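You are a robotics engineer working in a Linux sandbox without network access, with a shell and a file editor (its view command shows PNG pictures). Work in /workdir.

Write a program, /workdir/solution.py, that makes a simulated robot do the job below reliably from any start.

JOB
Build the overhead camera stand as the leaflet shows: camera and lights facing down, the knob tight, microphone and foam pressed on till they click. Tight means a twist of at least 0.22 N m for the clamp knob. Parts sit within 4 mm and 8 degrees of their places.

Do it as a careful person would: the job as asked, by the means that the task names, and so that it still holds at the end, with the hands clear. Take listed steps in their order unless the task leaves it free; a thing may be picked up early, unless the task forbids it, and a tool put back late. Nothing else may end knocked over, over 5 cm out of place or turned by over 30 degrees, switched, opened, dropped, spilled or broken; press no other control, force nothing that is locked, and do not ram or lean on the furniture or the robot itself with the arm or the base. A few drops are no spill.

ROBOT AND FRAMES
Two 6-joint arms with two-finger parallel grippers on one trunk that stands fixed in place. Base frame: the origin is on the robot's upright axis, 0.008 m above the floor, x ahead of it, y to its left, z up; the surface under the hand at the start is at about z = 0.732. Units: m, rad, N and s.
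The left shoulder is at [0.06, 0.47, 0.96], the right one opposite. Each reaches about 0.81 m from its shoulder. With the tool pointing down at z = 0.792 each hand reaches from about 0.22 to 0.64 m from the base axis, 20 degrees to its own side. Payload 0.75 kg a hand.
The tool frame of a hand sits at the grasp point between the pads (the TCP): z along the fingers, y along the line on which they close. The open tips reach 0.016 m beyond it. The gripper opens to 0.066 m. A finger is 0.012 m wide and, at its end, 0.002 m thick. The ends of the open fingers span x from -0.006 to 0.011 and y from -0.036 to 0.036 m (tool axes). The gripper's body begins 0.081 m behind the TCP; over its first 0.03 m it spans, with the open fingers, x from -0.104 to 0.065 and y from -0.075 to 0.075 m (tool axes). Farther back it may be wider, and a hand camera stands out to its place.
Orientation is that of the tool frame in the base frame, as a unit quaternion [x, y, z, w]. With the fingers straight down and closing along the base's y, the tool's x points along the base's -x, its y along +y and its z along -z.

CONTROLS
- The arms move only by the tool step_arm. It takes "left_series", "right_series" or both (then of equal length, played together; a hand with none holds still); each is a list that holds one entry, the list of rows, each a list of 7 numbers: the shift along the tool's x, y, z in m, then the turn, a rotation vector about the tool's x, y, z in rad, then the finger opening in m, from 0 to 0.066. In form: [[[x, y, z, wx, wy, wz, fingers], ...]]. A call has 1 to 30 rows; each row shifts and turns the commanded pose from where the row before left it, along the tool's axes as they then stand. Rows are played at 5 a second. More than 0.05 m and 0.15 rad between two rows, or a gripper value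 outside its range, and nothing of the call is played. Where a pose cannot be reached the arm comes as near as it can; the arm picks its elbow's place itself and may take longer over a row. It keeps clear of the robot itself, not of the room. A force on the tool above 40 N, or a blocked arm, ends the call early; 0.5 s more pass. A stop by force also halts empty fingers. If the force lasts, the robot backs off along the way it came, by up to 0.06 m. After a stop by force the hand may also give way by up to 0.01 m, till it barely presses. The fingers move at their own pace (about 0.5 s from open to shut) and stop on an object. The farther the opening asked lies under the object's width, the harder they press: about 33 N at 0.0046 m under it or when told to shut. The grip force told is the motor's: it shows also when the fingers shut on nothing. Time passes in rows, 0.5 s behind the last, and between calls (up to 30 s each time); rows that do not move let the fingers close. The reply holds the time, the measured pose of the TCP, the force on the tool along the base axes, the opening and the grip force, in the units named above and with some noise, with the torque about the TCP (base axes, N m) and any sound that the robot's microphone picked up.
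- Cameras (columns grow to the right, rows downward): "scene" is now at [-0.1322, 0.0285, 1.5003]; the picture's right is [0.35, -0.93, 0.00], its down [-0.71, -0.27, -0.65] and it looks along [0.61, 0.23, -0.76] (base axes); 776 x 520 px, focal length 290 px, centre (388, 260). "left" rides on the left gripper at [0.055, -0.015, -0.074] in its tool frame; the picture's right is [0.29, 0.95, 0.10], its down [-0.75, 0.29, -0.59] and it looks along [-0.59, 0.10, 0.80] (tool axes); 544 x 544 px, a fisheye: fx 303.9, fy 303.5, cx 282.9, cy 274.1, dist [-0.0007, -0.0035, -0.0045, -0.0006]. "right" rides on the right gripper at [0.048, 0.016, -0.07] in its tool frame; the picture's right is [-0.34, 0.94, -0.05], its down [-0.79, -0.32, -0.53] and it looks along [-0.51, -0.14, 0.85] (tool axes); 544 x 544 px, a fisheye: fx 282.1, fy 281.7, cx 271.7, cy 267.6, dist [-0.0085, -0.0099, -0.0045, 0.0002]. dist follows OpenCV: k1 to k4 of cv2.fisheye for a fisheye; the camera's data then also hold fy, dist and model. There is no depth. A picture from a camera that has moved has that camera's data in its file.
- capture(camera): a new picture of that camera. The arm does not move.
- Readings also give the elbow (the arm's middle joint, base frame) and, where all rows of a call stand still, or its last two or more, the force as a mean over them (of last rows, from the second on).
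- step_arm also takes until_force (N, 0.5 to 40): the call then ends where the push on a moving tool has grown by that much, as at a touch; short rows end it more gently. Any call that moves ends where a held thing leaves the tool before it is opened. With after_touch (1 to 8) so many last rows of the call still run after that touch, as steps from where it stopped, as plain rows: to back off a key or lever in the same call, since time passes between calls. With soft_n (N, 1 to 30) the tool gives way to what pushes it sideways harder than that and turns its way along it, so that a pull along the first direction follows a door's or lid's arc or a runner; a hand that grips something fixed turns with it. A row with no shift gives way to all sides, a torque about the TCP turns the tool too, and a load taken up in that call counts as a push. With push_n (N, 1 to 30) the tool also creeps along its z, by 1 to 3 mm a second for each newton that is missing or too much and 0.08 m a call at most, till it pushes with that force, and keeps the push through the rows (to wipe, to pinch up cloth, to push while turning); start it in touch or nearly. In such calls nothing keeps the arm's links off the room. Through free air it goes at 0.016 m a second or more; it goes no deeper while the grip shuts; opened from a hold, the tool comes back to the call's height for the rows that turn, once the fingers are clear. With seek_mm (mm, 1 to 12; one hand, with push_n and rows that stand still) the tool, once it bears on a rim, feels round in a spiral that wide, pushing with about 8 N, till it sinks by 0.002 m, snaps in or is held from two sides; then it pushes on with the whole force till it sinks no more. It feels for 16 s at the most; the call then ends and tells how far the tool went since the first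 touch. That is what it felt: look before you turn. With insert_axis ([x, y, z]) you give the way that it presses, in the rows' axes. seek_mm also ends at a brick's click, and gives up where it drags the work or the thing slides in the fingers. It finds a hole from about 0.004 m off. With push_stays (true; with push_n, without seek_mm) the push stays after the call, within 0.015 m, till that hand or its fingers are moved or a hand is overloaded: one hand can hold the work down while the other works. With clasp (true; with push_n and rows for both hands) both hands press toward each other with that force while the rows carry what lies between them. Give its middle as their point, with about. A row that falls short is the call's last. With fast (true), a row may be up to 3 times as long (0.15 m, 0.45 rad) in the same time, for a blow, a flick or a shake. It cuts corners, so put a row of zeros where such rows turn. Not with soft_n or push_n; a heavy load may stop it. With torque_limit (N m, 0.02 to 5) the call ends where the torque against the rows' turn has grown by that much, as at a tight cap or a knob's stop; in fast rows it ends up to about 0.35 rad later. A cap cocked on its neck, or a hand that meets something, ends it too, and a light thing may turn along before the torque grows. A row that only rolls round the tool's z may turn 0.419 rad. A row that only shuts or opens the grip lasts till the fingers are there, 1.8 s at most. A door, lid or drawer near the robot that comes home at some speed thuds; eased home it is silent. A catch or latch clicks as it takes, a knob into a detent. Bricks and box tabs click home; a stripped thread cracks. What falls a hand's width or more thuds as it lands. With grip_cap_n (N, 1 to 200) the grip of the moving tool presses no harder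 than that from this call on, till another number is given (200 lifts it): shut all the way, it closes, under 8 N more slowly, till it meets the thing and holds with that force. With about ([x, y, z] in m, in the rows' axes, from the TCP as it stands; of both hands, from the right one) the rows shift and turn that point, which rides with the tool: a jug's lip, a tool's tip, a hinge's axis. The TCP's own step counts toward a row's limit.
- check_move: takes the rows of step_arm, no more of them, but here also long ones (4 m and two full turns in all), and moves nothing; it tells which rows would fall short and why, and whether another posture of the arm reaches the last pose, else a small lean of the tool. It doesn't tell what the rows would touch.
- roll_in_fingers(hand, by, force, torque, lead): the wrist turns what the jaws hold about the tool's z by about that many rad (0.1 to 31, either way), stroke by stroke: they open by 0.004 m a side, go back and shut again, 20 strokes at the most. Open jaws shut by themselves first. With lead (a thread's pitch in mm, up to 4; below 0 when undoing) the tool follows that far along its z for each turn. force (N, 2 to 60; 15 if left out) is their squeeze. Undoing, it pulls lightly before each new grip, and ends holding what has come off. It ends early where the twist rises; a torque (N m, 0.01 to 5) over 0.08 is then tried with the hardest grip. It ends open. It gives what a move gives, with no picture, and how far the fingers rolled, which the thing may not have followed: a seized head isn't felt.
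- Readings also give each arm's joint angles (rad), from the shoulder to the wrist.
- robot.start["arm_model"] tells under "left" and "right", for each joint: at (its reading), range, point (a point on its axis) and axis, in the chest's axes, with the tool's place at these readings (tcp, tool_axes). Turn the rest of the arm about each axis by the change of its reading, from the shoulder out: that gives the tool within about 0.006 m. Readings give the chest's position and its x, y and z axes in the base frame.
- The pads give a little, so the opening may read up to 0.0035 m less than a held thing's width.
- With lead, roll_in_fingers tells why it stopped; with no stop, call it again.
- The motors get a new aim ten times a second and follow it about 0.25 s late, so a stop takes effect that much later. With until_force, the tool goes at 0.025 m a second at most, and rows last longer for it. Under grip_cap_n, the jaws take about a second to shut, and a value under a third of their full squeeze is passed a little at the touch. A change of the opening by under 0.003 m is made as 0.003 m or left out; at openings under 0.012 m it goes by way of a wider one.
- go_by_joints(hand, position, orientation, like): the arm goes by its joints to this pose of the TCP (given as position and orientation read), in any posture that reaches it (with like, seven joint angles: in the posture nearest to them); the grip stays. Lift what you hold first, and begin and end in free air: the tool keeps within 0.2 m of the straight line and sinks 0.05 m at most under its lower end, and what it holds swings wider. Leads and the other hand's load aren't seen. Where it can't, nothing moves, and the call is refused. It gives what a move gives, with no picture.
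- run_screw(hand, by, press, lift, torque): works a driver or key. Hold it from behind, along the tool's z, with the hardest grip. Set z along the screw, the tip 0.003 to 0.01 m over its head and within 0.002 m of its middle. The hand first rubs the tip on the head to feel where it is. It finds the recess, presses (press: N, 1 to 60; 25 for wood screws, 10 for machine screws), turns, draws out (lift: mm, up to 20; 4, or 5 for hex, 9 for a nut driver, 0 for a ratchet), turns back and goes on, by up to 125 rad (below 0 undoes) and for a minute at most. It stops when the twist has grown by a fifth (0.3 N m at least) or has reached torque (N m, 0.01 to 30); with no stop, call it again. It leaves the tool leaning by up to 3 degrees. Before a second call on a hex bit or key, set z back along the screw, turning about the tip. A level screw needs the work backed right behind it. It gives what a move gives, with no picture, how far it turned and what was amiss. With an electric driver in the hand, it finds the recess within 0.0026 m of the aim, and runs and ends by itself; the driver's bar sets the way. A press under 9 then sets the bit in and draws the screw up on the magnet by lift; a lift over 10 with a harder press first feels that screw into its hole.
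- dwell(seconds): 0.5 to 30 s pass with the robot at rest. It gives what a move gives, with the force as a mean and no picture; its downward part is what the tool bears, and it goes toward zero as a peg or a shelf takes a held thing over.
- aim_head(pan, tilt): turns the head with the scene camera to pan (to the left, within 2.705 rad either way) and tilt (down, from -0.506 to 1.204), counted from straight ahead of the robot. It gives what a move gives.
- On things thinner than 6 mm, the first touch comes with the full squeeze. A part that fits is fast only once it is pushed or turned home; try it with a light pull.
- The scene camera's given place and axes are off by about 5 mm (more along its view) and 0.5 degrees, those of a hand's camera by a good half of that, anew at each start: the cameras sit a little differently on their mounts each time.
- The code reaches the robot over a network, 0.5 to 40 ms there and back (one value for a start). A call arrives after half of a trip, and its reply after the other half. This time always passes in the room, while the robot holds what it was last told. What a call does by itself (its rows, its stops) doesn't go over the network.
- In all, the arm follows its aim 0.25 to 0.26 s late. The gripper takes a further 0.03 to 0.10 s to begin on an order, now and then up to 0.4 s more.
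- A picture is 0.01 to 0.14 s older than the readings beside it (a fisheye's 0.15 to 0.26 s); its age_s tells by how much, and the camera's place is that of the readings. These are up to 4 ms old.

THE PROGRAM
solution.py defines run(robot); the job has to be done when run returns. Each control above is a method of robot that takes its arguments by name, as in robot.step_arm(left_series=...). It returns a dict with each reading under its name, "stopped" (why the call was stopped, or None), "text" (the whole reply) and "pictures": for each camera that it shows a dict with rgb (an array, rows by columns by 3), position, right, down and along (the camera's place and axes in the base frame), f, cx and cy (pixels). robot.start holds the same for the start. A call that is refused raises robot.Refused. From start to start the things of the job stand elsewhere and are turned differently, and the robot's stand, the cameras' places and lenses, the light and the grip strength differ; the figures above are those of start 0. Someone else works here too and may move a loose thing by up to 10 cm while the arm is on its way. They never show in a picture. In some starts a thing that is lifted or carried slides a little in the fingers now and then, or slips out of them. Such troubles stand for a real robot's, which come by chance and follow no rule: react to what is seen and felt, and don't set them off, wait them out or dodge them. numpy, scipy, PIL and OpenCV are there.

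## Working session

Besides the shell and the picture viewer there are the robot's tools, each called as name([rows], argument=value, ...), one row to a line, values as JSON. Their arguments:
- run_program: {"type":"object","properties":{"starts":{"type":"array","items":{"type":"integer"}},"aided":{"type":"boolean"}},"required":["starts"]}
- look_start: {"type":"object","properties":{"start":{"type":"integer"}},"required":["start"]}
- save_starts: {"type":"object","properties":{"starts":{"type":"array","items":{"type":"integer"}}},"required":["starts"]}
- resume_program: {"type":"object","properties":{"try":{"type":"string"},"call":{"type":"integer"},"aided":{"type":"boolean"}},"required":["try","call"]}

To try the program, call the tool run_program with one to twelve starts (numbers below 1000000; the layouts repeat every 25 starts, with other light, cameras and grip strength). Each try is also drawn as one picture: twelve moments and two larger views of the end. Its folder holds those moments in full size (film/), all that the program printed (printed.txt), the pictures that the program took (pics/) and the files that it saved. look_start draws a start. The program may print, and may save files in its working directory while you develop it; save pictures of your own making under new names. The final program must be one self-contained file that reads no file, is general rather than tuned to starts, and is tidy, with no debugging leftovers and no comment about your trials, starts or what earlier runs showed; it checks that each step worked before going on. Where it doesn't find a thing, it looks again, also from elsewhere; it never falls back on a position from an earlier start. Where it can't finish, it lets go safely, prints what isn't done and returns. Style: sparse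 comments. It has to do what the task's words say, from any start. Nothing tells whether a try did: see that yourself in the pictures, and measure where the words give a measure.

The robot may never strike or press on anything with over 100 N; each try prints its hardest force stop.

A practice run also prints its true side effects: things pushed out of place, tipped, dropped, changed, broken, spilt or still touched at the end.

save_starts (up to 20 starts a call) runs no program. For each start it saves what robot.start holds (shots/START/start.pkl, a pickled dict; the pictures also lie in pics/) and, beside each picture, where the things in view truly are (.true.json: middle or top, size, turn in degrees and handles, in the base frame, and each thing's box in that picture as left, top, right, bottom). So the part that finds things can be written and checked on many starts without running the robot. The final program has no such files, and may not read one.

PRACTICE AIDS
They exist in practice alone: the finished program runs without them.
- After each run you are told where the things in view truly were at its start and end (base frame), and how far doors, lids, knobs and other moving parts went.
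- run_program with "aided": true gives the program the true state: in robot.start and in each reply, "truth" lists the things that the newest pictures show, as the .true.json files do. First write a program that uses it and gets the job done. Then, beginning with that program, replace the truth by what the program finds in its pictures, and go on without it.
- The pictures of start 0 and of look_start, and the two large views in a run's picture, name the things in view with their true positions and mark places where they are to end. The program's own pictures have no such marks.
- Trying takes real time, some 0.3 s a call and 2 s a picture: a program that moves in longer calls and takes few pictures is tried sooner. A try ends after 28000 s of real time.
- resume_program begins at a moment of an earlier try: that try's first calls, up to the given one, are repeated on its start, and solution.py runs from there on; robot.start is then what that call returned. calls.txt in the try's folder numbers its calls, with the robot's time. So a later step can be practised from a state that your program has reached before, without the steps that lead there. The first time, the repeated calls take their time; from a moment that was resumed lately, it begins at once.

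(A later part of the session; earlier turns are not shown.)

```bash
cd /workdir && cat src/e_arm.py src/c_parts.py
```

```text
# ---------------------------------------------------------------- arms

AXES = (2, 1, 1, 2, 1, 2)
LINKS = np.array([(0, 0, 0), (0, 0, 0), (0.05955, 0, 0.3), (0, 0, 0.3), (0, 0, 0), (0, 0, 0), (0, 0, 0.1998)])
LOWEST = np.array([-3.04, -1.8, 0.42, -3.04, -1.8, -3.04])
HIGHEST = np.array([3.04, 1.2, 3.0, 3.04, 2.17, 3.04])
DOWN = pose(np.diag([-1.0, 1, -1]))
WIDEST = 0.066
PINCH = np.array([3.5, 0, 12]) * MM
JERKINESS = np.array([1.0, 1.3, 2.2, 0.9, 1.3, 1.2]) * 1e-3
STIFFNESS = np.array([100, 300, 230, 30, 50, 30])
PLAY = np.array([(0, 6), (0, 0), (9, 7.5), (0, 2.7), (3, 2.3), (0, 4)]) * 1e-3     # each joint's sag and dead band
PLAY_PER_REACH = np.outer(np.arange(6) == 1, [0.045, 0.027])


def chain(root, q):
    """The frames of the six joints and of the tool."""
    frames = [root]
    for j, axis in enumerate(AXES):
        frames.append(frames[-1] @ moved(turn(axis, q[..., j]), LINKS[j]))
    return frames[1:] + [frames[-1] @ pose(p=LINKS[6])]


def twists(frames, point):
    """How each joint shifts a point of the hand and turns it, in the base's axes."""
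    return np.array([np.r_[np.cross(F[:3, a], point - F[:3, 3]), F[:3, a]] for F, a in zip(frames, AXES)]).T


def solve_chain(T):
    """Joint angles for tool poses given from the shoulder: [..., wrist bent down or up, joint]."""
    upper, fore, kink = norm(LINKS[2]), norm(LINKS[3]), np.arctan2(LINKS[2, 0], LINKS[2, 2])
    wrist = apply(T, -LINKS[6])
    cosine = ((wrist ** 2).sum(-1) - upper ** 2 - fore ** 2) / (2 * upper * fore)
    bend = np.arccos(np.clip(cosine, -1, 1))
    q0, q2 = heading(wrist), bend + kink
    q1 = (np.arctan2(norm(wrist[..., :2], axis=-1), wrist[..., 2]) - kink
          - np.arctan2(fore * np.sin(bend), upper + fore * np.cos(bend)))
    M = turn(1, -q1 - q2) @ turn(2, -q0) @ T
    q = np.stack([q0, q1, q2, heading(M[..., 2]), np.arccos(np.clip(M[..., 2, 2], -1, 1)),
                  np.arctan2(M[..., 2, 1], -M[..., 2, 0])], -1)
    return np.stack([q, wrap(q * [1, 1, 1, 1, -1, 1] + [0, 0, 0, np.pi, 0, np.pi])], -2)


def strain(q):
    """How awkward a posture is; infinite where the arm can't work in it."""
    room = np.minimum(q - LOWEST, HIGHEST - q).min(-1)
    cost = (np.maximum(0.9 - q[..., 2], 0) / 0.3) ** 2 + (np.maximum(0.55 - abs(q[..., 4]), 0) / 0.2) ** 2
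    cost = cost + (np.maximum(0.2 - room, 0) / 0.12) ** 2 + (q[..., 3] / 2.2) ** 4
    return np.where((room > 0.04) & (abs(q[..., 4]) > 0.18), cost, np.inf)


class Arm:
    def __init__(self, robot, name, side):
        self.robot, self.name, self.side = robot, name, side
        self.shoulder, self.signs = pose(p=[0.06, 0.47 * side, 0.96]), np.array([-side, 1, 1, -side, 1, -side])
        self.home = np.array([-0.1 * side, -0.45, 1.85, 0, 1.5, 0])
        self.held, self.grasp, self.intent, self.white = None, None, [], np.ones(3)
        self.read(robot.start)
        self.command, self.opening = self.q.copy(), WIDEST
        self.mount = inv(self.rated(self.q)) @ camera_pose(robot.start["pictures"][name])
        self.offsets, self.root, self.slack = np.zeros(6), self.shoulder, np.eye(4)
        self.own_play, self.play_doubt = PLAY.copy(), np.tile(np.diag([3e-3, 1.5e-3]) ** 2, (6, 1, 1))

    def read(self, reply):
        """Takes in a reply; the tool's position refines the coarsely rounded joint angles."""
        q = np.delete(reply[self.name + "_joint angles"], 2) * self.signs
        frames = chain(self.shoulder, q)
        J = twists(frames, frames[-1][:3, 3])[:3]
        self.q = q + J.T @ np.linalg.solve(J @ J.T + 0.04 * np.eye(3), reply[self.name + "_position"] - frames[-1][:3, 3])
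        self.width, self.force = reply[self.name + "_width"], np.array(reply[self.name + "_wrist_force"])
        self.torque, self.reply = np.array(reply[self.name + "_ft_torque"]), reply
        if self.held and any(sound in str(reply.get("heard")) for sound in ("snap", "click")):
            self.held.clicked = True

    def play(self, q):
        return (self.own_play + PLAY_PER_REACH * norm(chain(np.eye(4), q)[3][:2, 3])).T

    def rated(self, q):
        return chain(self.shoulder, q)[-1]

    def frames(self, q):
        frames = chain(self.root, q + self.offsets)
        return frames[:-1] + [frames[-1] @ self.slack]

    @property
    def pose(self):
        return self.frames(self.q)[-1]

    @property
    def pinch(self):
        return apply(self.pose, PINCH)

    def eye(self, q):
        return self.frames(q)[-1] @ self.mount

    def postures(self, T):
        return solve_chain(inv(self.root) @ T @ inv(self.slack)) - self.offsets

    def joints(self, T, near):
        both = self.postures(T)
        both = near + wrap(both - near)
        return both[abs(both - near).sum(1).argmin()]

    def line(self, q, T, pitch=0.01):
        """The joint angles along the straight way from posture q to pose T."""
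        start = self.frames(q)[-1]
        d = gap(start, T)
        count = int(np.ceil(max(norm(d[:3]) / pitch, norm(d[3:]) / min(0.1, 8 * pitch), 1e-3)))
        path = [q]
        for k in range(count):
            path.append(self.joints(start @ step(d * (k + 1) / count), path[-1]))

    def send(self, commands, opening=None, **options):
        self.opening = self.opening if opening is None else float(np.clip(opening, 0, WIDEST))
        run_up = np.linspace(self.command, commands[0], 2 + int(abs(commands[0] - self.command).sum() / 0.07))
        commands = np.vstack([run_up[1:-1], commands])
        poses = self.rated(np.vstack([self.command, commands]))
        rows = [gap(A, B).tolist() + [self.opening] for A, B in zip(poses, poses[1:])]
        for first in range(0, len(rows), 30):
            try:
                self.read(self.robot.step_arm(**{self.name + "_series": [rows[first:first + 30]]}, **options))
            except self.robot.Refused as refusal:
                raise Trouble(f"the {self.name} arm's move was refused: {refusal}") from refusal
            self.command = commands[:first + 30][-1].copy()
            remarks = [remark for remark in ("out of reach", "leant on something") if remark in self.reply["text"]]
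            if reason := self.reply["stopped"] or ", ".join(remarks):
                self.resync()
                raise Trouble(f"the {self.name} arm stopped: {reason}")

    def resync(self):
        """Gives the arm a known aim that holds it where it is without straining."""
        self.command = self.q - self.play(self.q)[0]
        T = self.rated(self.command)
        like = np.insert(self.command * self.signs, 2, 0)
        try:
            self.read(self.robot.go_by_joints(hand=self.name, position=T[:3, 3].tolist(), like=like.tolist(),
                                              orientation=Rotation.from_matrix(T[:3, :3]).as_quat().tolist()))
        except self.robot.Refused:
            self.play_doubt[:, 0, 0] += 0.01 ** 2

    def set_fingers(self, opening, force=200):
        self.send(np.array([self.command] * 2), opening, grip_cap_n=force)

    def travel(self, stops, speed=1.0):
        """Moves briskly through joint postures."""
        sag, band = self.play(stops[-1])
        stops = np.vstack([self.command, np.array(stops) - sag])
        stops[1:] += np.clip(np.diff(stops, axis=0), -band, band)
        fine = np.vstack([np.linspace(a, b, 40, endpoint=False) for a, b in zip(stops, stops[1:])] + [stops[-1]])
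        T = self.rated(fine)
        D = inv(T[:-1]) @ T[1:]
        effort = np.max([norm(D[:, :3, 3], axis=1) / 0.045, norm(rotvec(D[:, :3, :3]), axis=1) / 0.14,
                         abs(np.diff(fine, axis=0)).max(1) / 0.2], 0)
        to_corner = abs(np.cumsum(effort)[:, None] - np.cumsum(effort)[39::40]).min(1)
        along = np.r_[0, np.cumsum(effort * (1 + 2 * np.exp(-to_corner / 0.6)) / speed + 1e-9)]
        count = int(along[-1] + 3)
        pace = np.minimum(1, np.minimum(np.arange(count) / 2 + 0.5, np.arange(count)[::-1] / 3 + 1 / 6))
        marks = np.cumsum(pace) / pace.sum() * along[-1]
        self.play_doubt[:, 0, 0] = np.maximum(self.play_doubt[:, 0, 0], 2.5e-3 ** 2)
        self.own_play += 0.2 * (PLAY - self.own_play)
        self.send(np.array([np.interp(marks, along, joint) for joint in fine.T]).T)
        self.resync()

    def follow(self, path, free=True, **options):
        """Plays a slow joint path, leading each joint by its friction. In free air the friction is learned."""
        if (path[1:] < LOWEST - 0.01).any() or (path[1:] > HIGHEST + 0.01).any():
            raise Trouble(f"the {self.name} arm can't reach there")
        before, ways = self.q, []
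        for k in range(len(path) - 1):
            ahead = path[k + 1:] - path[k]
            first = ahead[(abs(ahead) > 7e-4).argmax(0), range(6)]
            ways.append(np.where(abs(first) > 7e-4, np.sign(first), ways[-1] if ways else 0))
        ways = np.array([0.8 * ways[0]] + ways)
        sag, band = self.play(path[-1])
        self.send(path - sag + ways * band, **options)
        for j in np.flatnonzero(ways[-1] * free):
            way, stuck = ways[-1, j], abs(self.q[j] - before[j]) < 7e-4
            P, h = self.play_doubt[j], np.array([1, -way])
            P[0, 0] += (1.2e-3 if stuck else 0.7e-3) ** 2
            gain = P @ h / (h @ P @ h + JERKINESS[j] ** 2)
            self.own_play[j] += gain * np.clip(self.q[j] - path[-1, j] - stuck * way * 5e-4, -0.012, 0.012)
            P -= np.outer(gain, h @ P)

    def glide(self, T, speed=0.05, free=True):
        path = self.line(self.q, T, speed / 5)
        self.follow(np.vstack([path[:-1], 0.25 * path[-2] + 0.75 * path[-1], path[-1]]), free)

    def relax(self):
        self.follow(np.array([self.q, self.q]), free=False)

    def push(self, point, force):
        """Loads the soft joints so that a point of the hand presses with about this force and no other."""
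        sag, band = self.play(self.q)
        lead = twists(self.frames(self.q), point)[:3].T @ force / STIFFNESS
        self.send(np.linspace(self.command, self.q - sag + lead + np.clip(3 * lead, -band, band), 4)[1:])

    def error(self, T, point):
        """The shift of a point of the hand and the turn that would bring the tool to T, in the base's axes."""
        now = self.pose
        return np.r_[apply(T, point) - apply(now, point), rotvec(T[:3, :3] @ now[:3, :3].T)]

    def settle(self, T, point, across, up, twist, tries=8):
        """Nudges the fewest and finest joints that bring a point of the hand within the tolerances."""
        weight = 1 / np.array([across, across, up, twist, twist, twist])
        for _ in range(tries):
            error = self.error(T, point) * weight
            if max(norm(error[:2]), abs(error[2]), norm(error[3:])) < 1 or self.force[2] > 9:
                return self.force[2] <= 9
            J = twists(self.frames(self.q), apply(self.pose, point)) * weight[:, None]
            choices = []
            for used in list(itertools.product((0, 1), repeat=6))[1:]:
                A = J * used
                dq = np.linalg.solve(A.T @ A + np.eye(6) / 0.05 ** 2, A.T @ error)
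                dq = np.sign(dq) * np.maximum(abs(dq), 1e-3) * used
                choices.append((((error - J @ dq) ** 2).sum() + ((A * JERKINESS) ** 2).sum(), dq))
            dq = min(choices, key=lambda choice: choice[0])[1]
            self.follow(np.linspace(self.q, self.q + dq, 2 + int(abs(dq).max() / 0.015)))
        return False


# ---------------------------------------------------------------- the kit
# Sizes in mm. Each part's z is up as built, its y points to the stand's rear and its origin is at its foot.

COLOURS = ("dark", "pale", "red", "orange", "yellow", "green", "blue", "steel")


def draw_board(m):
    m.box(-400, 400, -160, 160, -8, 0, foot=False)
    ribs = [(x, y, 20, 3) for x in (-350, -190) for y in (36, 82)] + [(x, 108, 4, 12) for x in (-330, -210)]
    for x, y, a, b in ribs + [(180, 63, 18, 3), (180, -110, 30, 3), (279, -103, 6, 15), (325, -103, 2, 15)]:
        m.box(x - a, x + a, y - b, y + b, 0.7, 8)
    m.round(8, 0, 7, -235, -30, rims=())


def draw_leaflet(m):
    face = unit([0, -270, 130])
    corners = [(-213, 0, 0), (213, 0, 0), (213, 130, 270), (-213, 130, 270)]
    for a, b in zip(corners, np.roll(corners, -1, 0)):
        m.segment(a, b, face, face)
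    m.solid(corners + [(-213, 196, 0), (213, 196, 0)])
    m.paint("pale", [(x, 130 * u, 270 * u) for x in (-195, -100, 0, 100, 195) for u in (0.06, 0.3, 0.6, 0.85)], face)


def draw_base(m):
    m.outline(-10.1, 10.1, -10.1, 10.1, 66.1, sunk=True)
    for x in range(-80, 81, 20):
        m.segment((x, -144, 12), (x, -20, 12), line=True)
    for y in range(-132, -31, 20):
        m.segment((-92, y, 12), (92, y, 12), line=True)
    m.fillet = 1
    m.box(-99.85, 99.85, -151.8, 27.8, 2.1, 12)
    m.box(-18.8, 18.8, -18.8, 18.8, 12, 67.7, foot=False)
    m.tray(62, 0, 28.6, 19.6, 12, 18.7)
    m.paint("dark", [(x, y, 12) for x in (-90, -50, 50, 90) for y in (-142, -82, -42, 23)])


def draw_post(m):
    m.box(-10, 10, -10, 10, 0, 150.3)
    m.box(-6, 6, -6, 6, 150.3, 207, foot=False)
    m.round(3.75, 207, 222.7, rims=(1,))
    for side in spins(4)[:, :3, 0]:
        m.paint("steel", [(10 if z < 150 else 6) * side + z * Z for z in range(8, 205, 16)], side)


def draw_hub(m, height, colour):
    m.box(-13.95, 13.95, -13.95, 13.95, 0.3, height - 0.3)
    for z, face in ((0.3, -1), (height - 0.3, 1)):
        m.outline(-6.15, 6.15, -6.15, 6.15, z, face)
        m.paint_ring(colour, 11, z, face, n=8)
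    for side in spins(4)[:, :3, 0]:
        m.paint(colour, [14 * side + k * np.cross(side, Z) + height / 2 * Z for k in (-8, 8)], side)


def draw_yoke(m):
    draw_hub(m, 22, "red")
    m.box(-92, 92, -28, -13.95, 0.3, 7.4)
    for k in (-1, 1):
        m.box(68 * k, 92 * k, -53, -28, 0.3, 7.4)
        m.box(58 * k, 102 * k, -97, -53, 0.3, 7.4)
        for z, face in ((0.3, -1), (7.4, 1)):
            m.circle(80 * k, -75, 15.45, z, face)
            m.paint("red", [(x * k, y, z) for x, y in ((25, -21), (55, -21), (80, -21), (80, -45), (64, -91),
                                                      (96, -91), (64, -59), (96, -59))], face * Z)


def draw_boom(m):
    draw_hub(m, 22, "blue")
    m.box(-12, 12, 13.95, 69.7, 0.3, 7.6)
    m.box(-12, 12, -76.2, -13.95, 0.3, 7.6)
    m.box(-32.8, 32.8, -123.8, -76.2, 0.3, 7)
    m.round(3.6, 7.6, 31.3, y=56, rims=(1,))
    m.round(3.2, 7.6, 17, y=-48, rims=(1,))
    m.tray(0, -100, 32.8, 23.8, 7, 13.6)
    for z, face in ((0.3, -1), (7.6, 1)):
        m.circle(12, -100, 12.45, min(z, 7), face)
        m.paint("blue", [(x, y, z) for x in (-8, 8) for y in (64, 30, -30, -65)]
                + [(-22, -88, z), (-22, -112, z), (-8, -100, z), (24, -116, z), (24, -84, z)], face * Z)


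def draw_spacer(m):
    draw_hub(m, 14, "dark")


def draw_ring(m, radius, height, bore, colour):
    m.round(radius, 0, height)
    m.paint_ring(colour, radius, height / 2, 0)
    for z, face in ((0, -1), (height, 1)):
        m.circle(0, 0, bore, z, face)
        m.paint_ring(colour, 0.7 * radius, z, face)


def draw_washer(m):
    draw_ring(m, 12, 3, 4.3, "steel")


def draw_weight(m):
    draw_ring(m, 18.9, 17.9, 4.5, "yellow")


def draw_knob(m):
    m.prism(17 * spins(6)[:, :2, 0], 8, 20)
    m.round(9, 0, 8, rims=(-1,))
    m.circle(0, 0, 4.15, 20)
    m.paint_ring("dark", 10, 20)
    m.paint_ring("dark", 12, 8, -1)
    m.paint_ring("dark", 14.8, 14, 0, n=6)


def draw_puck(m):
    m.round(20, 9.7, 27.8, rims=(-1,))
    m.circle(0, 0, 15.2, 9.7, -1)
    m.circle(0, 0, 5.1, 28.2)
    m.fillet = 1.5
    m.round(15.05, 0, 9.7, rims=(-1,))
    m.fillet = 2.7
    m.circle(0, 0, 20, 27.8, wall=1)
    m.paint_ring("dark", 13, 27.8)
    m.paint_ring("dark", 20, 18, 0)
    m.paint_ring("yellow", 2, 28, n=4)
    m.paint_ring("pale", 14.8, 4, 0)
    m.paint_ring("pale", 8, 0, -1)


def draw_battery(m):
    m.outline(-10.1, 10.1, -4.65, 4.65, 18.2)
    m.fillet = 2.1
    m.box(-25, 25, -16, 16, 0, 18)
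    for colour, z, face in (("pale", 18.2, 1), ("green", 0, -1)):
        m.paint(colour, [(x, y, z) for x in np.linspace(-7, 7, 6) for y in (-2, 0, 2)], face * Z)
    for k in (-1, 1):
        m.paint("green", [(x, y, 9 + 9 * k) for x in (-18, 0, 18) for y in (-11, 11)], k * Z)
        m.paint("green", [(x, 16 * k, 9) for x in (-18, 0, 18)], k * Y)
        m.paint("green", [(25 * k, y, 9) for y in (-9, 9)], k * X)


def draw_camera(m):
    m.round(11.7, 0, 7, x=12, rims=(-1,))
    m.outline(-25, 16.2, -16.1, 16.1, 30.9)
    m.circle(22.35, 8.9, 3.15, 30.9)
    m.fillet = 2.1
    m.box(-29, 29, -20, 20, 7, 30.5)
    m.paint("dark", [(x, y, 31) for x in (-21, -5, 10) for y in (-10, 10)])
    m.paint("pale", [(22, y, 30.5) for y in (-14, -8, -2)])
    m.paint_ring("red", 0.5, 31, x=22.35, y=8.9, n=2)
    for k in (-1, 1):
        m.paint("pale", [(x, 20 * k, 20) for x in (-18, 0, 18)], k * Y)
        m.paint("pale", [(29 * k, y, 20) for y in (-10, 10)], k * X)
        m.paint("pale", [(x, 10 * k, 7) for x in (-22, -10)], -Z)


def draw_microphone(m):
    m.round(9, 0, 26)
    m.round(5.9, 26, 37, rims=(-1,))
    m.round(5.9, 37, 39, top=4, rims=(1,))
    m.circle(0, 0, 3.6, 0, -1)
    for colour, radius, z in (("pale", 9, 6), ("pale", 9, 19), ("dark", 5.9, 30), ("dark", 5.9, 35)):
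        m.paint_ring(colour, radius, z, 0)
    m.paint_ring("dark", 2, 39, n=3)


def draw_foam(m):
    m.round(12, 18.5, 23.6, top=9.2, rims=(1,))
    m.circle(0, 0, 6.25, 0, -1)
    m.fillet = 0.8
    m.round(12, 0, 18.5, rims=(-1,))
    for radius, z, face in ((12, 5, 0), (12, 15, 0), (5, 23.6, 1), (9, 0, -1)):
        m.paint_ring("orange", radius, z, face)


def finger_shape(opening):
    m = Shape(1, 1.5)
    for k in (-1, 1):
        a, b, c, d, e, f, g, h, *root = (np.array([x, k * (y + opening / MM / 2), z]) for x, y, z in (
            (-1.5, -0.1, 16), (8.6, -0.1, 16), (-17.6, 4.3, -30), (17.2, 4.8, -30), (8.6, 1.45, 16), (17.2, 22.7, -30),
            (-1.5, 1.45, 16), (-17.6, 22.7, -30), (-24, 2, -54), (-24, 24, -54), (22, 2, -42), (22, 25, -42),
            (30, 0, -53), (30, 24, -53), (24, 0, -80), (24, 24, -80)))
        flank = unit(np.cross(Y, b - d))
        m.segment(a, c, -k * Y, -X)
        m.segment(b, d, -k * Y, flank)
        m.segment(e, f, flank, k * unit(np.cross(e - f, X)))
        m.segment(a, b, -k * Y, Z)
        m.solid([a, b, c, d, e, f, g, h])
        m.solid([c, d, f, h] + root[:4])
        m.solid(root)
    return m.finish(prune=False)


class Kind:
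    """What a part looks like, where it goes and how it may be held.

    seat: the part that carries it and its place there; rise: how far above that it first meets its seat,
    of which lead is a loose fit; drop: how far above its seat it has to be let go; clicks: it is a push fit;
    sides: turns about z that leave it the same (0: round); flips: it fits either way up;
    floors: how many of its solids are too flat to hide anything; soft: it squashes in the grip;
    grips: middle, closing axis and width of each pinch, with how far the fingertips reach past the middle;
    shoulders: pinches that can't slide down when the part is pressed; tips: it may be set in one edge first.
    """

    def __init__(self, draw, colours, seat=None, rise=0, sides=1, grips=(), flips=False, pitch=1.5,
                 lead=0, drop=0, clicks=False, floors=0, soft=False, shoulders=(), tips=False):
        self.draw, self.seat, self.sides, self.grips, self.pitch = draw, seat, sides, grips, pitch
        self.heights, self.clicks, self.floors = np.array([rise, rise - lead, drop]) * MM, clicks, floors
        self.colours = [COLOURS.index(colour) for colour in colours.split()]
        self.keyed, self.soft, self.shoulders, self.tips = sides in (1, 2, 4), soft, shoulders, tips
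        self.twins = spins(sides or 24)
        if flips:
            self.twins = np.concatenate([self.twins, self.twins @ turn(0, np.pi)])


HUB_GRIPS = [((0, -1, 12), X, 28, 7), ((0, 0, 16), Y, 28, 4), ((0, 0, 17), X, 28, 2)]
PUCK_GRIPS = [((0, 0, 19), Y, 40, 4), ((0, 0, 22), Y, 40, 2)]
KIT = {
    "board": Kind(draw_board, "", pitch=5, floors=12),
    "leaflet": Kind(draw_leaflet, "pale", pitch=7),
    "base": Kind(draw_base, "dark", pitch=3, floors=1),
    "post": Kind(draw_post, "pale", ("base", 0, 0, 12), 55.5, 4,
                 [((0, 0, z), Y, 20, b) for z, b in ((100, 6), (125, 6), (78, 5), (110, 2), (140, 2), (50, 2), (25, 2))],
                 pitch=2.5),
    "yoke": Kind(draw_yoke, "red", ("post", 0, 0, 150.2), 72.8, 1,
                 HUB_GRIPS + [((x, -21, 4), Y, 14, 2) for x in (-40, 40)], pitch=3, lead=16),
    "spacer": Kind(draw_spacer, "dark", ("post", 0, 0, 172.3), 50.7, 4, [((0, 0, 7), Y, 28, 2), ((0, 0, 11), Y, 28, 1)],
                   flips=True, lead=16),
    "boom": Kind(draw_boom, "blue", ("post", 0, 0, 186.4), 36.6, 1,
                 HUB_GRIPS + [((0, y, 4), X, 24, 2) for y in (-30, -62)], pitch=2.5, lead=16),
    "washer": Kind(draw_washer, "pale", ("post", 0, 0, 208.4), 14.6, 0, [((0, 0, 1.5), Y, 24, b) for b in (2.5, 0.9)],
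                   flips=True, drop=4),
    "knob": Kind(draw_knob, "dark", ("post", 0, 0, 211.4), 11.6, 6,
                 [((0, 0, z), axis, 33.5, b) for z, b in ((14, 5), (16, 2)) for axis in (Y, X)]),
    "battery": Kind(draw_battery, "green", ("base", 62, 0, 13.8), 5.2, 2,
                    [((0, 0, 11), Y, 32, 2), ((0, 0, 12), X, 50, 2)] + [((x, 0, 13), Y, 32, 2) for x in (-16, 16)]
                    + [((0, y, 13), X, 50, 2) for y in (-10, 10)], tips=True),
    "first light": Kind(draw_puck, "dark", ("yoke", 80, -75, -2.2), 9.5, 0, PUCK_GRIPS),
    "second light": Kind(draw_puck, "dark", ("yoke", -80, -75, -2.2), 9.5, 0, PUCK_GRIPS),
    "weight": Kind(draw_weight, "yellow", ("boom", 0, 56, 8), 24, 0, [((0, 0, 9), Y, 38, 3), ((0, 0, 13), Y, 38, 2)],
                   flips=True),
    "camera": Kind(draw_camera, "pale dark", ("boom", 0, -100, 1), 6.8, 1,
                   [((0, 0, 22), Y, 40, 4), ((0, 0, 23), X, 58, 4)] + [((x, 0, 24), Y, 40, 3) for x in (-15, 15)]),
    "microphone": Kind(draw_microphone, "pale dark", ("boom", 0, -48, 8), 10, 0,
                       [((0, 0, z), Y, 18, b) for z, b in ((16, 4), (20, 2), (8, 2))], clicks=True,
                       shoulders=[((0, 0, z), Y, 11.8, b) for z, b in ((32, 4), (34, 4), (35, 2))]),
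    "foam": Kind(draw_foam, "orange", ("microphone", 0, 0, 26.7), 12.3, 0, [((0, 0, 12), Y, 24, 5), ((0, 0, 15), Y, 24, 2)],
                 clicks=True, soft=True),
}
```

```bash
cd /workdir && cat dev/lg.sh && cat dev/main.py && cat dev/ck.py && W=220 dev/lg.sh 036_start130 1380 1560 | grep -v -E 'track|board|see ' | head -150
```

```text
#!/bin/bash
# lg.sh run from to [grep]
awk -v a=$2 -v b=$3 '$1>=a && $1<=b' /workdir/runs/$1/log.txt | grep -E "${4:-.}" | sed 's/  */ /g' | cut -c1-${W:-170}
_run = run
def run(robot):
    r = Recorder(robot)
    if robot.start['time_s'] > 1:
        import json
        b = restore(json.load(open('/workdir/tmp/resume.json'))['ck'], r)
        b.prepare = lambda: None
        class Again:
            def __new__(c, robot): globals()['Builder'] = type(b); return b
        _ck = log_checkpoint
        def prepare(): del b.prepare
        b.prepare = prepare; globals()['Builder'] = Again
    _run(r); log('===== END t %.0f cpu %.0f' % (_clock[1], time.process_time()))
exec(open('/workdir/dev/data.py').read())
sys.path.insert(0,'/workdir/dev');import replay
def ck(run,n):
    n=max(int(os.path.basename(f)[:-4]) for f in glob.glob('/workdir/runs/%s/ck/*.pkl'%run) if int(os.path.basename(f)[:-4])<=n)
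    class U(pickle.Unpickler):
        def persistent_load(s,i): return None if i=='robot' else KIT[i[1:]] if i[0]=='K' else globals()[i[1:]]
    b=U(open('/workdir/runs/%s/ck/%d.pkl'%(run,n),'rb')).load();b.world.redraw();return b
@functools.lru_cache(4)
def rec(run): return replay.load('/workdir/runs/'+run)
def pic(b,run,n):
    R=rec(run);n=next(i for i in range(n,len(R)) if R[i][0]=='capture');c=R[n][1]['camera'];k=sum(isinstance(r,dict) and c in r['pictures'] for _,_,r in R[:n])
    f=sorted(glob.glob('/workdir/runs/%s/pics/*_%s.png'%(run,c)),key=lambda f:int(os.path.basename(f).split('_')[0]))[k];p=dict(R[n][2]['pictures'][c],rgb=cv2.imread(f)[...,::-1].copy())
    for a in b.arms:
        a.read(next(r for _,_,r in R[n::-1] if isinstance(r,dict) and a.name+'_joint angles' in r))
    class F:
        def capture(camera): return {'pictures':{c:p}}
        def dwell(seconds): return b.arms[0].reply
    b.world.robot=F;v=b.world.capture(b.world.head if c=='scene' else b.arms[c=='right']);v.rgb=p['rgb'];return v
def overlay(b,v,things,size=500):
    im=cv2.resize((255*(v.rgb/255.)**.75).astype('u1'),None,fx=2,fy=2,interpolation=cv2.INTER_CUBIC)
    for t in things:
        if t.known:
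            for u in v.edges(t.shape,b.world.expect(v,t)[0])[1]: cv2.circle(im,(int(u[0]*32+8),int(u[1]*32+8)),20,(0,255,0),-1,cv2.LINE_AA,4)
    return im
_ck=ck
def ck(run,n):
    b=_ck(run,n);b.world.rest=None
    for a in b.arms: a.signs=np.array([-a.side,1,1,-a.side,1,-a.side])
    return b
def mview(o):
    class C: q=None;white=o['white']
    rgb=cv2.imread(o['meta']['file'])[...,::-1].copy();v=View(dict(o['meta'],rgb=rgb),C);v.rgb=rgb;v.blockers=np.split(o['blockers'].astype(float),np.cumsum(o['sizes'])[:-1]);return v
def crop(v,uvs,size=370,pad=14):
    al=uvs[0];c=(al.min(0)+al.max(0))/2;r=np.ptp(al,axis=0).max()/2+pad;z=size/2/r
    im=cv2.warpAffine((255*(v.rgb/255.)**.7).astype('u1'),np.array([[z,0,size/2-z*c[0]],[0,z,size/2-z*c[1]]]),(size,size),flags=cv2.INTER_CUBIC)
    for uv,col in zip(uvs,((255,0,255),(0,255,255))):
        for u in (uv-c)*z+size/2: cv2.circle(im,(int(u[0]*16),int(u[1]*16)),12,col,-1,cv2.LINE_AA,4)
    return im
def shape_of(name,scale,draw=None):
    m=Shape(scale,KIT[name].pitch);(draw or KIT[name].draw)(m);return m.finish()
def dumps(): return [dict(o,run=os.path.basename(f)[2:-4]) for f in sorted(glob.glob('/workdir/tmp/m_*.pkl')) for o in pickle.load(open(f,'rb'))]
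_ck2=ck
def ck(run,n):
    b=_ck2(run,n)
    if not hasattr(b.world,'room'): b.world.board=b.board; b.world.room=[DECK]
    return b
1387 misfit first light 0.4 0.1 0.6
1399 misfit second light 0.2 0.2 0.6
1399 ===== microphone t 2059 cpu 212
1407 misfit microphone 355.3 -183.3 90.8
1407 plan microphone ((right [0.516 -0.335 0.756] lean 46 w 17 2.9) (right [0.500 0.020 0.938] lean 45 w 17 2.5))
1417 r at part [0.1 0.6 0.1 1.9 -3.9 -1.7] F [-1.7 -0.1 -0.4] w 30.4 
1418 r closed 16.61 F [-3.8 0.6 0.3] w 15.0 
1421 in hand vs plan [0.1 -0.2 -0.7 -13.6 18.4 5.9]
1421 plan microphone ((right [0.500 0.020 0.938] lean 44 w 17 2.4))
1443 r over 9.2 [0.000 0.000 0.000] [-1.0 -0.6 0.7 9.9 1.5 2.1] F [4.4 3.5 -0.2] w 15.0 
1444 r h 6.6 [-0.3 0.8 -0.9 2.7 -2.6 4.7] F [7.0 5.1 0.5] w 15.0 
1445 r h 4.6 [-0.2 0.8 0.8 2.5 -1.8 5.3] F [1.8 0.2 1.0] w 15.0 
1447 entered 0.7 3.7 0.3
1448 r h 1.0 [0.5 0.9 -0.0 2.8 -6.9 5.1] F [-3.1 -2.1 0.9] w 15.0 
1449 r h -1.7 [0.2 0.2 -2.9 -1.0 -6.6 6.1] F [-1.4 -0.9 1.1] w 15.0 
1450 r h -3.7 [-0.6 -1.2 -5.0 -8.4 -0.5 6.3] F [0.9 1.3 3.9] w 15.0 
1451 r press 6 [0.8 0.9 4.7] F [-0.8 0.6 8.3] w 15.0 
1452 r press 10 [0.6 0.4 10.4] F [2.2 1.9 13.0] w 15.0 
1453 r press 14 [2.1 -0.4 28.3] F [3.8 2.6 16.2] w 15.4 
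1454 FORCE right (5 5.7 17.5)
1454 r press 18 [5.4 -3.6 50.2] F [5.0 5.7 17.5] w 15.0 
1454 TROUBLE the microphone gives way without a click
1455 FORCE right (5 6.5 17.7)
1471 misfit microphone 0.1 1.4 0.2
1471 misfit microphone 0.1 1.4 0.2
1471 ===== microphone t 2157 cpu 221
1471 plan microphone ((left [0.500 0.020 0.940] lean 30 w 11 0.9) (left [0.500 0.020 0.938] lean 30 w 11 0.9))
1471 misfit microphone 0.1 1.4 0.2
1486 l at part [-1.2 -0.1 -1.4 -1.8 13.4 -0.4] F [6.0 -3.4 0.2] w 25.5 
1488 l closed 10.89 F [2.9 -2.5 1.6] w 9.5 
1489 l press 6 [0.9 -0.1 12.4] F [3.1 -3.7 10.6] w 9.5 
1490 l press 10 [2.2 -0.6 8.1] F [4.7 -3.9 14.0] w 9.5 
1491 l press 14 [4.8 -2.1 3.2] F [4.1 -5.5 16.6] w 9.8 
1492 FORCE left (8.4 -8.1 19.5)
1492 l press 18 [6.7 -2.9 9.5] F [8.4 -8.1 19.5] w 9.8 
1492 TROUBLE the microphone gives way without a click
1507 misfit microphone 0.2 1.2 0.1
1507 misfit microphone 0.2 1.2 0.1
1507 ===== microphone t 2210 cpu 223
1507 plan microphone ((left [0.501 0.022 0.940] lean 31 w 11 0.9) (left [0.501 0.022 0.938] lean 31 w 11 0.9))
1507 misfit microphone 0.2 1.2 0.1
1521 l at part [-0.2 0.1 0.5 -1.0 1.5 0.1] F [0.7 -1.8 0.3] w 25.2 
1523 l closed 10.89 F [1.7 -0.9 2.3] w 9.8 
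1524 l press 6 [1.0 1.7 13.1] F [3.0 -1.2 8.8] w 9.8 
1525 l press 10 [1.7 0.9 12.4] F [1.6 -1.3 13.2] w 9.8 
1526 l press 14 [3.9 -0.4 5.8] F [3.3 -2.7 17.0] w 9.8 
1527 FORCE left (8.2 -6.9 19.8)
1527 l press 18 [5.7 -0.8 3.1] F [8.2 -6.9 19.8] w 9.8 
1528 FORCE left (6.3 -5.5 22.9)
1528 l press 22 [6.3 -1.1 2.8] F [6.3 -5.5 22.9] w 9.8 
1528 TROUBLE the microphone gives way without a click
1543 misfit microphone 0.1 1.4 0.5
1543 misfit microphone 0.1 1.4 0.5
1543 ===== microphone t 2257 cpu 225
1543 plan microphone ((right [0.501 0.021 0.940] lean 44 w 11 2) (right [0.501 0.021 0.938] lean 45 w 11 2))
1543 misfit microphone 0.1 1.4 0.5
1556 r at part [-0.5 1.2 0.0 9.7 0.8 2.1] F [2.4 1.2 0.1] w 25.2 
1558 r closed 10.9 F [0.700 0.700 0.400] w 15.0 
1558 TROUBLE the fingers didn't close well on the microphone
```

```bash
cd /workdir && cat src/f_world.py
```

```text
# ---------------------------------------------------------------- what is known

class Thing:
    def __init__(self, name, kind):
        self.name, self.kind = name, kind
        self.parent, self.local, self.shape, self.size = None, None, None, 1.0
        self.tried, self.trail, self.score, self.clicked = [], [], 0.0, False

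    @property
    def known(self):
        return self.local is not None and (not isinstance(self.parent, Thing) or self.parent.known)

    @property
    def pose(self):
        return self.local if self.parent is None else self.parent.pose @ self.local

    @property
    def middle(self):
        return apply(self.pose, self.shape.middle)

    @property
    def solids(self):
        return placed(self.shape.solids, self.pose)

    @property
    def squashed(self):
        return self.kind.soft and isinstance(self.parent, Arm) and self.parent.width < 0.85 * self.parent.grasp.width

    @property
    def twins(self):
        """The turns of the part that make no difference."""
        centre = pose(p=self.shape.middle * Z)
        return centre @ self.kind.twins @ inv(centre)

    def rests(self):
        """The rotations in which the part can lie, the steadiest first."""
        pieces = self.shape.corners
        centre = np.average([piece.mean(0) for piece in pieces], 0, [ConvexHull(piece).volume for piece in pieces])
        outline = apply(spins(1 if self.kind.keyed else 24), self.shape.points).reshape(-1, 3)
        planes = np.unique(ConvexHull(outline).equations.round(6), axis=0)
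        heights = -(planes[:, :3] @ centre + planes[:, 3])
        steady = (depth_in([planes], centre + heights[:, None] * planes[:, :3]) > -1e-5) & (heights < 3 * heights.min())
        ups = []
        for up in -planes[steady, :3][np.argsort(heights[steady])]:
            if all(angle(self.kind.twins[:, :3, :3] @ up, other).min() > 0.3 for other in ups):
                ups.append(up)
        return [swing(up, Z) for up in ups] if self.kind.seat else [np.eye(3)]

    def nearest(self, T):
        """Of the poses that are as good as T, the one that is turned the least against the present one."""
        poses = T @ self.twins
        return poses[(poses * self.pose)[:, :3, :3].sum((1, 2)).argmax()]

    def lookalike(self, T):
        """Pose T turned over about the part's first piece, which leaves much of the outline the same."""
        return turned(T, rot(np.pi * T[:3, 0]), apply(T, self.shape.corners[0].mean(0)))

    def mistrust(self, grasp):
        """A cost on grasps like those that were tried already."""
        return sum(1.5 * np.exp(-((self.twins @ T - grasp)[:, :3] ** 2 @ [5, 5, 5, 1e4]).sum(1).min()) for T in self.tried)

    def around(self, point, R):
        """The pose with this rotation that has the part's middle at the point."""
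        return pose(R, point - R @ self.shape.middle)

    def rides_on(self, other):
        return self is other or self.parent is other or isinstance(self.parent, Thing) and self.parent.rides_on(other)


def doubt_of(shift, spin):
    return np.diag(np.r_[np.broadcast_to(shift, 3), np.broadcast_to(spin, 3)] ** 2)


def slab(x, y, z):
    return np.unique(ConvexHull(list(itertools.product(x, y, z))).equations.round(7), axis=0)


SLACK = doubt_of(0.6 * MM, 0.0025)
DECK = slab((-0.4, 0.2), (-0.8, 0.8), (0, 0.92))


class World:
    """A Kalman filter over the arms' errors, the kit's scale and the things' poses on their parents."""

    def __init__(self, robot, arms, things):
        self.robot, self.arms, self.things, self.head = robot, arms, things, Head()
        keys = [(arm, field) for arm in arms for field in ("offsets", "root", "slack", "mount")]
        keys += [(self.head, "mount")] + [(thing, "local") for thing in things]
        self.slot = {key: slice(6 * i + 1, 6 * i + 7) for i, key in enumerate(keys)}
        self.P = np.zeros((6 * len(keys) + 1,) * 2)
        self.P[0, 0] = 0.03 ** 2
        self.scale, self.drawn_scale, self.table_height = 0.97, None, 0.74
        self.last_seen, self.rest = {arm: arm.q for arm in arms}, None
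        self.board, self.room = things[0], [DECK, slab((-1, 2), (0.57, 1), (0, 2))]
        for arm in arms:
            self.add((arm, "offsets"), doubt_of([0.02, 0.01, 0.012], [0.045, 0.035, 0.03]))
            self.add((arm, "root"), doubt_of(1.5 * MM, 0.002))
            self.add((arm, "slack"), SLACK)
            self.add((arm, "mount"), doubt_of(2.6 * MM, 0.006))
        self.redraw()

    def add(self, key, doubt):
        self.P[self.slot[key], self.slot[key]] += doubt

    def redraw(self):
        self.drawn_scale = self.scale
        for thing in self.things:
            thing.shape = Shape(self.scale * thing.size, thing.kind.pitch)
            thing.kind.draw(thing.shape)
            thing.shape.finish()

    def put(self, thing, T, doubt, parent=None):
        """Forgets what was known of a thing and starts from pose T."""
        for arm in self.arms:
            arm.held = thing if arm is parent else None if arm.held is thing else arm.held
        thing.parent, thing.local = parent, T if parent is None else inv(parent.pose) @ T
        slot = self.slot[thing, "local"]
        self.P[slot], self.P[:, slot] = 0, 0
        self.loosen(thing, doubt)

    def forget(self, thing):
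        if thing.known:
            thing.trail.append(np.r_[thing.middle[:2], self.table_height + 0.02])
        self.put(thing, None, doubt_of(0, 0))

    def loosen(self, thing, doubt, pivot=None):
        A = adjoint(pose(p=thing.shape.middle if pivot is None else pivot))
        A[:, 5] *= thing.kind.sides > 0
        self.add((thing, "local"), A @ doubt @ A.T)

    def effect(self, owner, frame):
        """How the state moves an arm's tool or a thing, as a step in the axes of frame."""
        J, back = np.zeros((6, len(self.P))), inv(frame)
        while isinstance(owner, Thing):
            J[:, self.slot[owner, "local"]] = adjoint(back @ owner.pose)
            owner = owner.parent
        if owner in self.arms:
            frames = owner.frames(owner.q)
            J[:, self.slot[owner, "offsets"]] = np.array([adjoint(back @ F)[:, 3 + a] for F, a in zip(frames, AXES)]).T
            J[:, self.slot[owner, "root"]] = adjoint(back @ owner.root)
            J[:, self.slot[owner, "slack"]] = adjoint(back @ frames[-1])
        return J

    def aim_head(self, pan, tilt):
        self.robot.aim_head(pan=pan, tilt=tilt)
        self.head.mount = None
        self.add((self.head, "mount"), doubt_of([0.005, 0.005, 0.01], 0.009))
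        return self.capture(self.head)

    def capture(self, arm):
        """A picture taken at rest, since it is older than the readings."""
        if any(each.reply is not self.rest for each in self.arms):
            self.rest = self.robot.dwell(seconds=0.5)
            for each in self.arms:
                each.read(self.rest)
        picture = self.robot.capture(camera=arm.name)["pictures"][arm.name]
        if arm is self.head:
            arm.mount = camera_pose(picture) if arm.mount is None else arm.mount
            return View(picture, arm)
        kept = np.exp(-norm((arm.q - self.last_seen[arm]) * [2, 2, 2, 1, 1, 1]))
        slot = self.slot[arm, "slack"]
        self.P[slot] *= kept
        self.P[:, slot] *= kept
        self.P[slot, slot] += (1 - kept ** 2) * SLACK
        arm.slack, self.last_seen[arm] = step(kept * gap(np.eye(4), arm.slack)), arm.q
        return View(picture, arm)

    def obscure(self, view, thing):
        """Tells the view what may hide the thing."""
        solids = [s for t in self.things if t.known and t is not thing for s in placed(t.shape.solids[t.kind.floors:], t.pose)]
        solids += [s for arm in self.arms if arm is not view.camera for s in arm_solids(arm, arm.q)]
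        view.blockers = view.fingers + placed(solids, inv(view.pose))

    def expect(self, view, thing):
        """Where a fresh view should show the thing, how that depends on the state, and its covariance."""
        T, camera = thing.pose, view.pose
        M = inv(camera) @ T
        J = self.effect(thing, T) - self.effect(view.camera, T)
        J[:, self.slot[view.camera, "mount"]] = -adjoint(inv(M))
        J[:3, 0] = inv(M)[:3, 3]
        M[:3, 3] *= self.drawn_scale / self.scale
        self.obscure(view, thing)
        return M, J, J @ self.P @ J.T + doubt_of(0.02 * MM, 1e-4)

    def match(self, view, thing):
        M, _, S = self.expect(view, thing)
        e, _, normal = view.edges(thing.shape, M)
        if len(e) < 6:
            return Match(M)
        slopes = view.slopes(M, e[:, :3], normal)[1]
        spread = np.sqrt(np.percentile(((slopes @ S) * slopes).sum(1), 85))
        tries = [(M, (3, 2, 2))]
        if spread > 1:
            tries.append((M, (7, 4, 3, 2)))
        if spread > 2.5:
            start = view.slide(thing.shape, M, int(min(3 * spread, 60))).M
            tries += [(start, (4, 3, 2)), (start, (11, 7, 4, 3, 2))]
        if spread > 10:
            starts = [view.slide(thing.shape, start, 100, 2).M for start in turn(2, [0, -0.09, 0.09]) @ M]
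            tries += [(start, (40, 25, 25, 15, 15, 9, 5, 3, 2)) for start in [M, *starts]]
        matches = [view.fit(thing.shape, start, M, S, reaches) for start, reaches in tries]
        for match in matches:
            d = gap(M, match.M)
            match.surprise = d @ np.linalg.solve(S, d)
        return max(matches, key=lambda match: match.score * min(1, match.count / len(e)) - 0.002 * match.surprise)

    def absorb(self, view, thing, match):
        M, J, S = self.expect(view, thing)
        self.update(J, S, gap(M, match.M), match.information)

    def pin(self, thing, change, information):
        """Takes it as measured that a thing's pose on its parent is off by this step."""
        J = np.eye(len(self.P))[self.slot[thing, "local"]]
        S = J @ self.P @ J.T + doubt_of(0.02 * MM, 1e-4)
        self.update(J, S, np.linalg.solve(np.linalg.inv(S) + information, information @ change), information)

    def update(self, J, S, change, information):
        gain = self.P @ J.T @ np.linalg.inv(S)
        self.P -= gain @ (S - np.linalg.inv(np.linalg.inv(S) + information)) @ gain.T
        self.P = (self.P + self.P.T) / 2
        dx = gain @ change
        self.scale *= 1 + dx[0]
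        for (owner, field), slot in self.slot.items():
            value = getattr(owner, field)
            if value is not None:
                setattr(owner, field, value + dx[slot] if field == "offsets" else value @ step(dx[slot]))
        if abs(self.scale / self.drawn_scale - 1) > 0.002:
            self.redraw()

    def sight_fingers(self, view):
        """Corrects the camera's place on its hand by the look of the fingers."""
        arm, shape = view.camera, finger_shape(view.camera.width)
        M, J = inv(arm.mount), np.zeros((6, len(self.P)))
        J[:, self.slot[arm, "mount"]] = -adjoint(arm.mount)
        S = J @ self.P @ J.T + doubt_of(0.1 * MM, 0.001)
        view.blockers = []
        match = max((view.fit(shape, start, M, S, reaches) for start in (M, view.slide(shape, M, 30).M)
                     for reaches in ((4, 3, 2), (16, 10, 6, 3, 2))), key=lambda match: match.score)
        view.blockers = view.fingers
        if match.score > 0.4:
            self.update(J, S, gap(M, match.M), match.information / 4)
        return match


def arm_solids(arm, q):
    """The arm's hand and forearm as convex solids in the base frame."""
    frames = arm.frames(q)
    hand, forearm = finger_shape(arm.width), Shape(1)
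    for limits in (((-22, 22), (-75, 75), (-108, -80)), ((20, 66), (-26, 26), (-98, -62)),
                   ((-104, -20), (-22, 22), (-140, -96)), ((-30, 30), (-30, 30), (-230, -108))):
        hand.solid(list(itertools.product(*limits)))
    forearm.solid(list(itertools.product((-30, 30), (-30, 30), (-30, 300))))
    return placed(hand.solids, frames[-1]) + placed(forearm.solids, frames[2])
```

```bash
cd /workdir && W=200 dev/lg.sh 036_start130 1558 1900 'press|TROUBLE|plan|closed|=====' | head -90; tail -30 runs/036_start130/printed.txt | cut -c1-300
```

```text
1558 r closed 10.9 F [0.700 0.700 0.400] w 15.0 
1558 TROUBLE the fingers didn't close well on the microphone
1575 ===== microphone t 2304 cpu 227
1575 plan microphone ((left [0.501 0.022 0.940] lean 30 w 11 0.9) (left [0.501 0.022 0.938] lean 31 w 11 0.9))
1592 l closed 10.9 F [0.100 0.100 -0.500] w 9.8 
1593 l press 6 [1.2 0.4 11.0] F [0.7 -0.6 10.3] w 9.8 
1594 l press 10 [2.3 0.2 10.3] F [1.9 -0.9 14.4] w 9.8 
1595 l press 14 [4.9 -2.4 7.7] F [3.5 -2.9 15.8] w 9.8 
1596 l press 18 [5.9 -2.8 11.8] F [4.2 -3.7 19.3] w 9.8 
1597 l press 22 [7.5 -3.2 20.8] F [2.0 -3.4 20.0] w 9.8 
1597 TROUBLE the microphone gives way without a click
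1612 ===== microphone t 2352 cpu 230
1612 plan microphone ((left [0.500 0.021 0.940] lean 23 w 11 1.7) (left [0.500 0.021 0.938] lean 23 w 11 1.7))
1626 l closed 10.9 F [2.0 -2.8 0.5] w 9.8 
1627 l press 6 [2.3 -0.8 28.8] F [2.5 -1.7 7.7] w 9.8 
1628 l press 10 [2.9 -1.2 24.9] F [1.4 -1.1 13.1] w 9.8 
1629 l press 14 [6.0 -2.3 31.8] F [-1.6 0.4 14.3] w 9.8 
1630 l press 18 [6.8 -2.9 34.9] F [1.3 -2.2 17.4] w 9.8 
1630 TROUBLE the microphone gives way without a click
1645 ===== microphone t 2402 cpu 232
1645 plan microphone ((right [0.500 0.021 0.940] lean 53 w 11 2.8) (right [0.500 0.021 0.938] lean 52 w 11 2.8))
1658 r closed 10.9 F [1.000 1.200 -0.300] w 9.8 
1659 r press 6 [0.3 -0.2 14.9] F [2.5 1.4 9.4] w 9.8 
1660 r press 10 [2.1 -1.8 10.3] F [-0.3 0.7 12.2] w 9.5 
1661 r press 14 [4.8 -4.4 15.2] F [0.3 1.2 14.6] w 9.5 
1662 r press 18 [6.2 -5.1 23.2] F [2.5 3.2 20.5] w 9.5 
1662 TROUBLE the microphone gives way without a click
1679 ===== microphone t 2450 cpu 234
1679 plan microphone ((right [0.500 0.020 0.940] lean 60 w 11 3.8) (right [0.500 0.020 0.938] lean 60 w 11 3.9))
1693 r closed 10.9 F [-1.5 -1.6 0.7] w 14.7 
1693 TROUBLE the fingers didn't close well on the microphone
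1710 ===== microphone t 2496 cpu 237
1710 plan microphone ((left [0.500 0.020 0.939] lean 30 w 11 0.9) (left [0.500 0.020 0.938] lean 30 w 11 0.9))
1725 l closed 10.9 F [-1.2 1.4 1.2] w 9.8 
1726 l press 6 [0.9 1.4 6.2] F [1.5 -1.5 9.0] w 9.8 
1727 l press 10 [2.1 1.0 4.2] F [4.0 -4.0 14.7] w 9.8 
1728 l press 14 [5.2 -0.9 7.0] F [2.6 -3.1 16.2] w 9.8 
1729 l press 18 [7.1 -1.6 10.5] F [6.6 -6.7 21.5] w 9.8 
1729 TROUBLE the microphone gives way without a click
1744 ===== microphone t 2542 cpu 240
1744 plan microphone ((left [0.500 0.021 0.940] lean 31 w 11 0.9) (left [0.500 0.022 0.938] lean 31 w 11 0.9))
1761 l closed 10.9 F [1.200 -0.300 0.800] w 9.8 
1762 l press 6 [1.0 -0.5 8.0] F [0.0 1.0 9.7] w 9.8 
1763 l press 10 [1.2 -0.9 4.2] F [-0.3 -1.1 12.9] w 9.8 
1764 l press 14 [3.0 -2.2 10.3] F [-0.3 -0.6 13.6] w 9.8 
1765 l press 18 [4.6 -3.1 18.8] F [3.8 -4.8 19.1] w 9.8 
1766 l press 22 [6.3 -3.8 30.6] F [2.8 -4.0 23.2] w 10.1 
1766 TROUBLE the microphone gives way without a click
1781 ===== microphone t 2597 cpu 243
1781 plan microphone ((right [0.500 0.021 0.939] lean 67 w 11 4.8) (right [0.500 0.021 0.938] lean 67 w 11 4.8))
1796 r closed 10.9 F [-3.5 -1.3 0.2] w 9.8 
1797 r press 6 [0.3 0.5 10.2] F [-3.7 -1.2 9.3] w 9.8 
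1798 r press 10 [0.4 -0.2 27.3] F [-2.0 -1.0 14.7] w 9.8 
1799 r press 14 [1.5 -1.1 44.9] F [-0.8 0.3 18.7] w 9.8 snap
1815 ===== foam t 2649 cpu 247
1823 plan foam ((right [0.476 -0.257 0.747] lean 37 w 22 1.4) (right [0.500 0.020 0.963] lean 38 w 22 1.5))
1835 r closed 22.18 F [1.9 0.3 1.3] w 14.3 
1838 in hand vs plan [-1.1 0.5 0.2 3.1 1.7 0.6]
1838 plan foam ((right [0.500 0.020 0.963] lean 37 w 22 1.4))
The stand is built.
```

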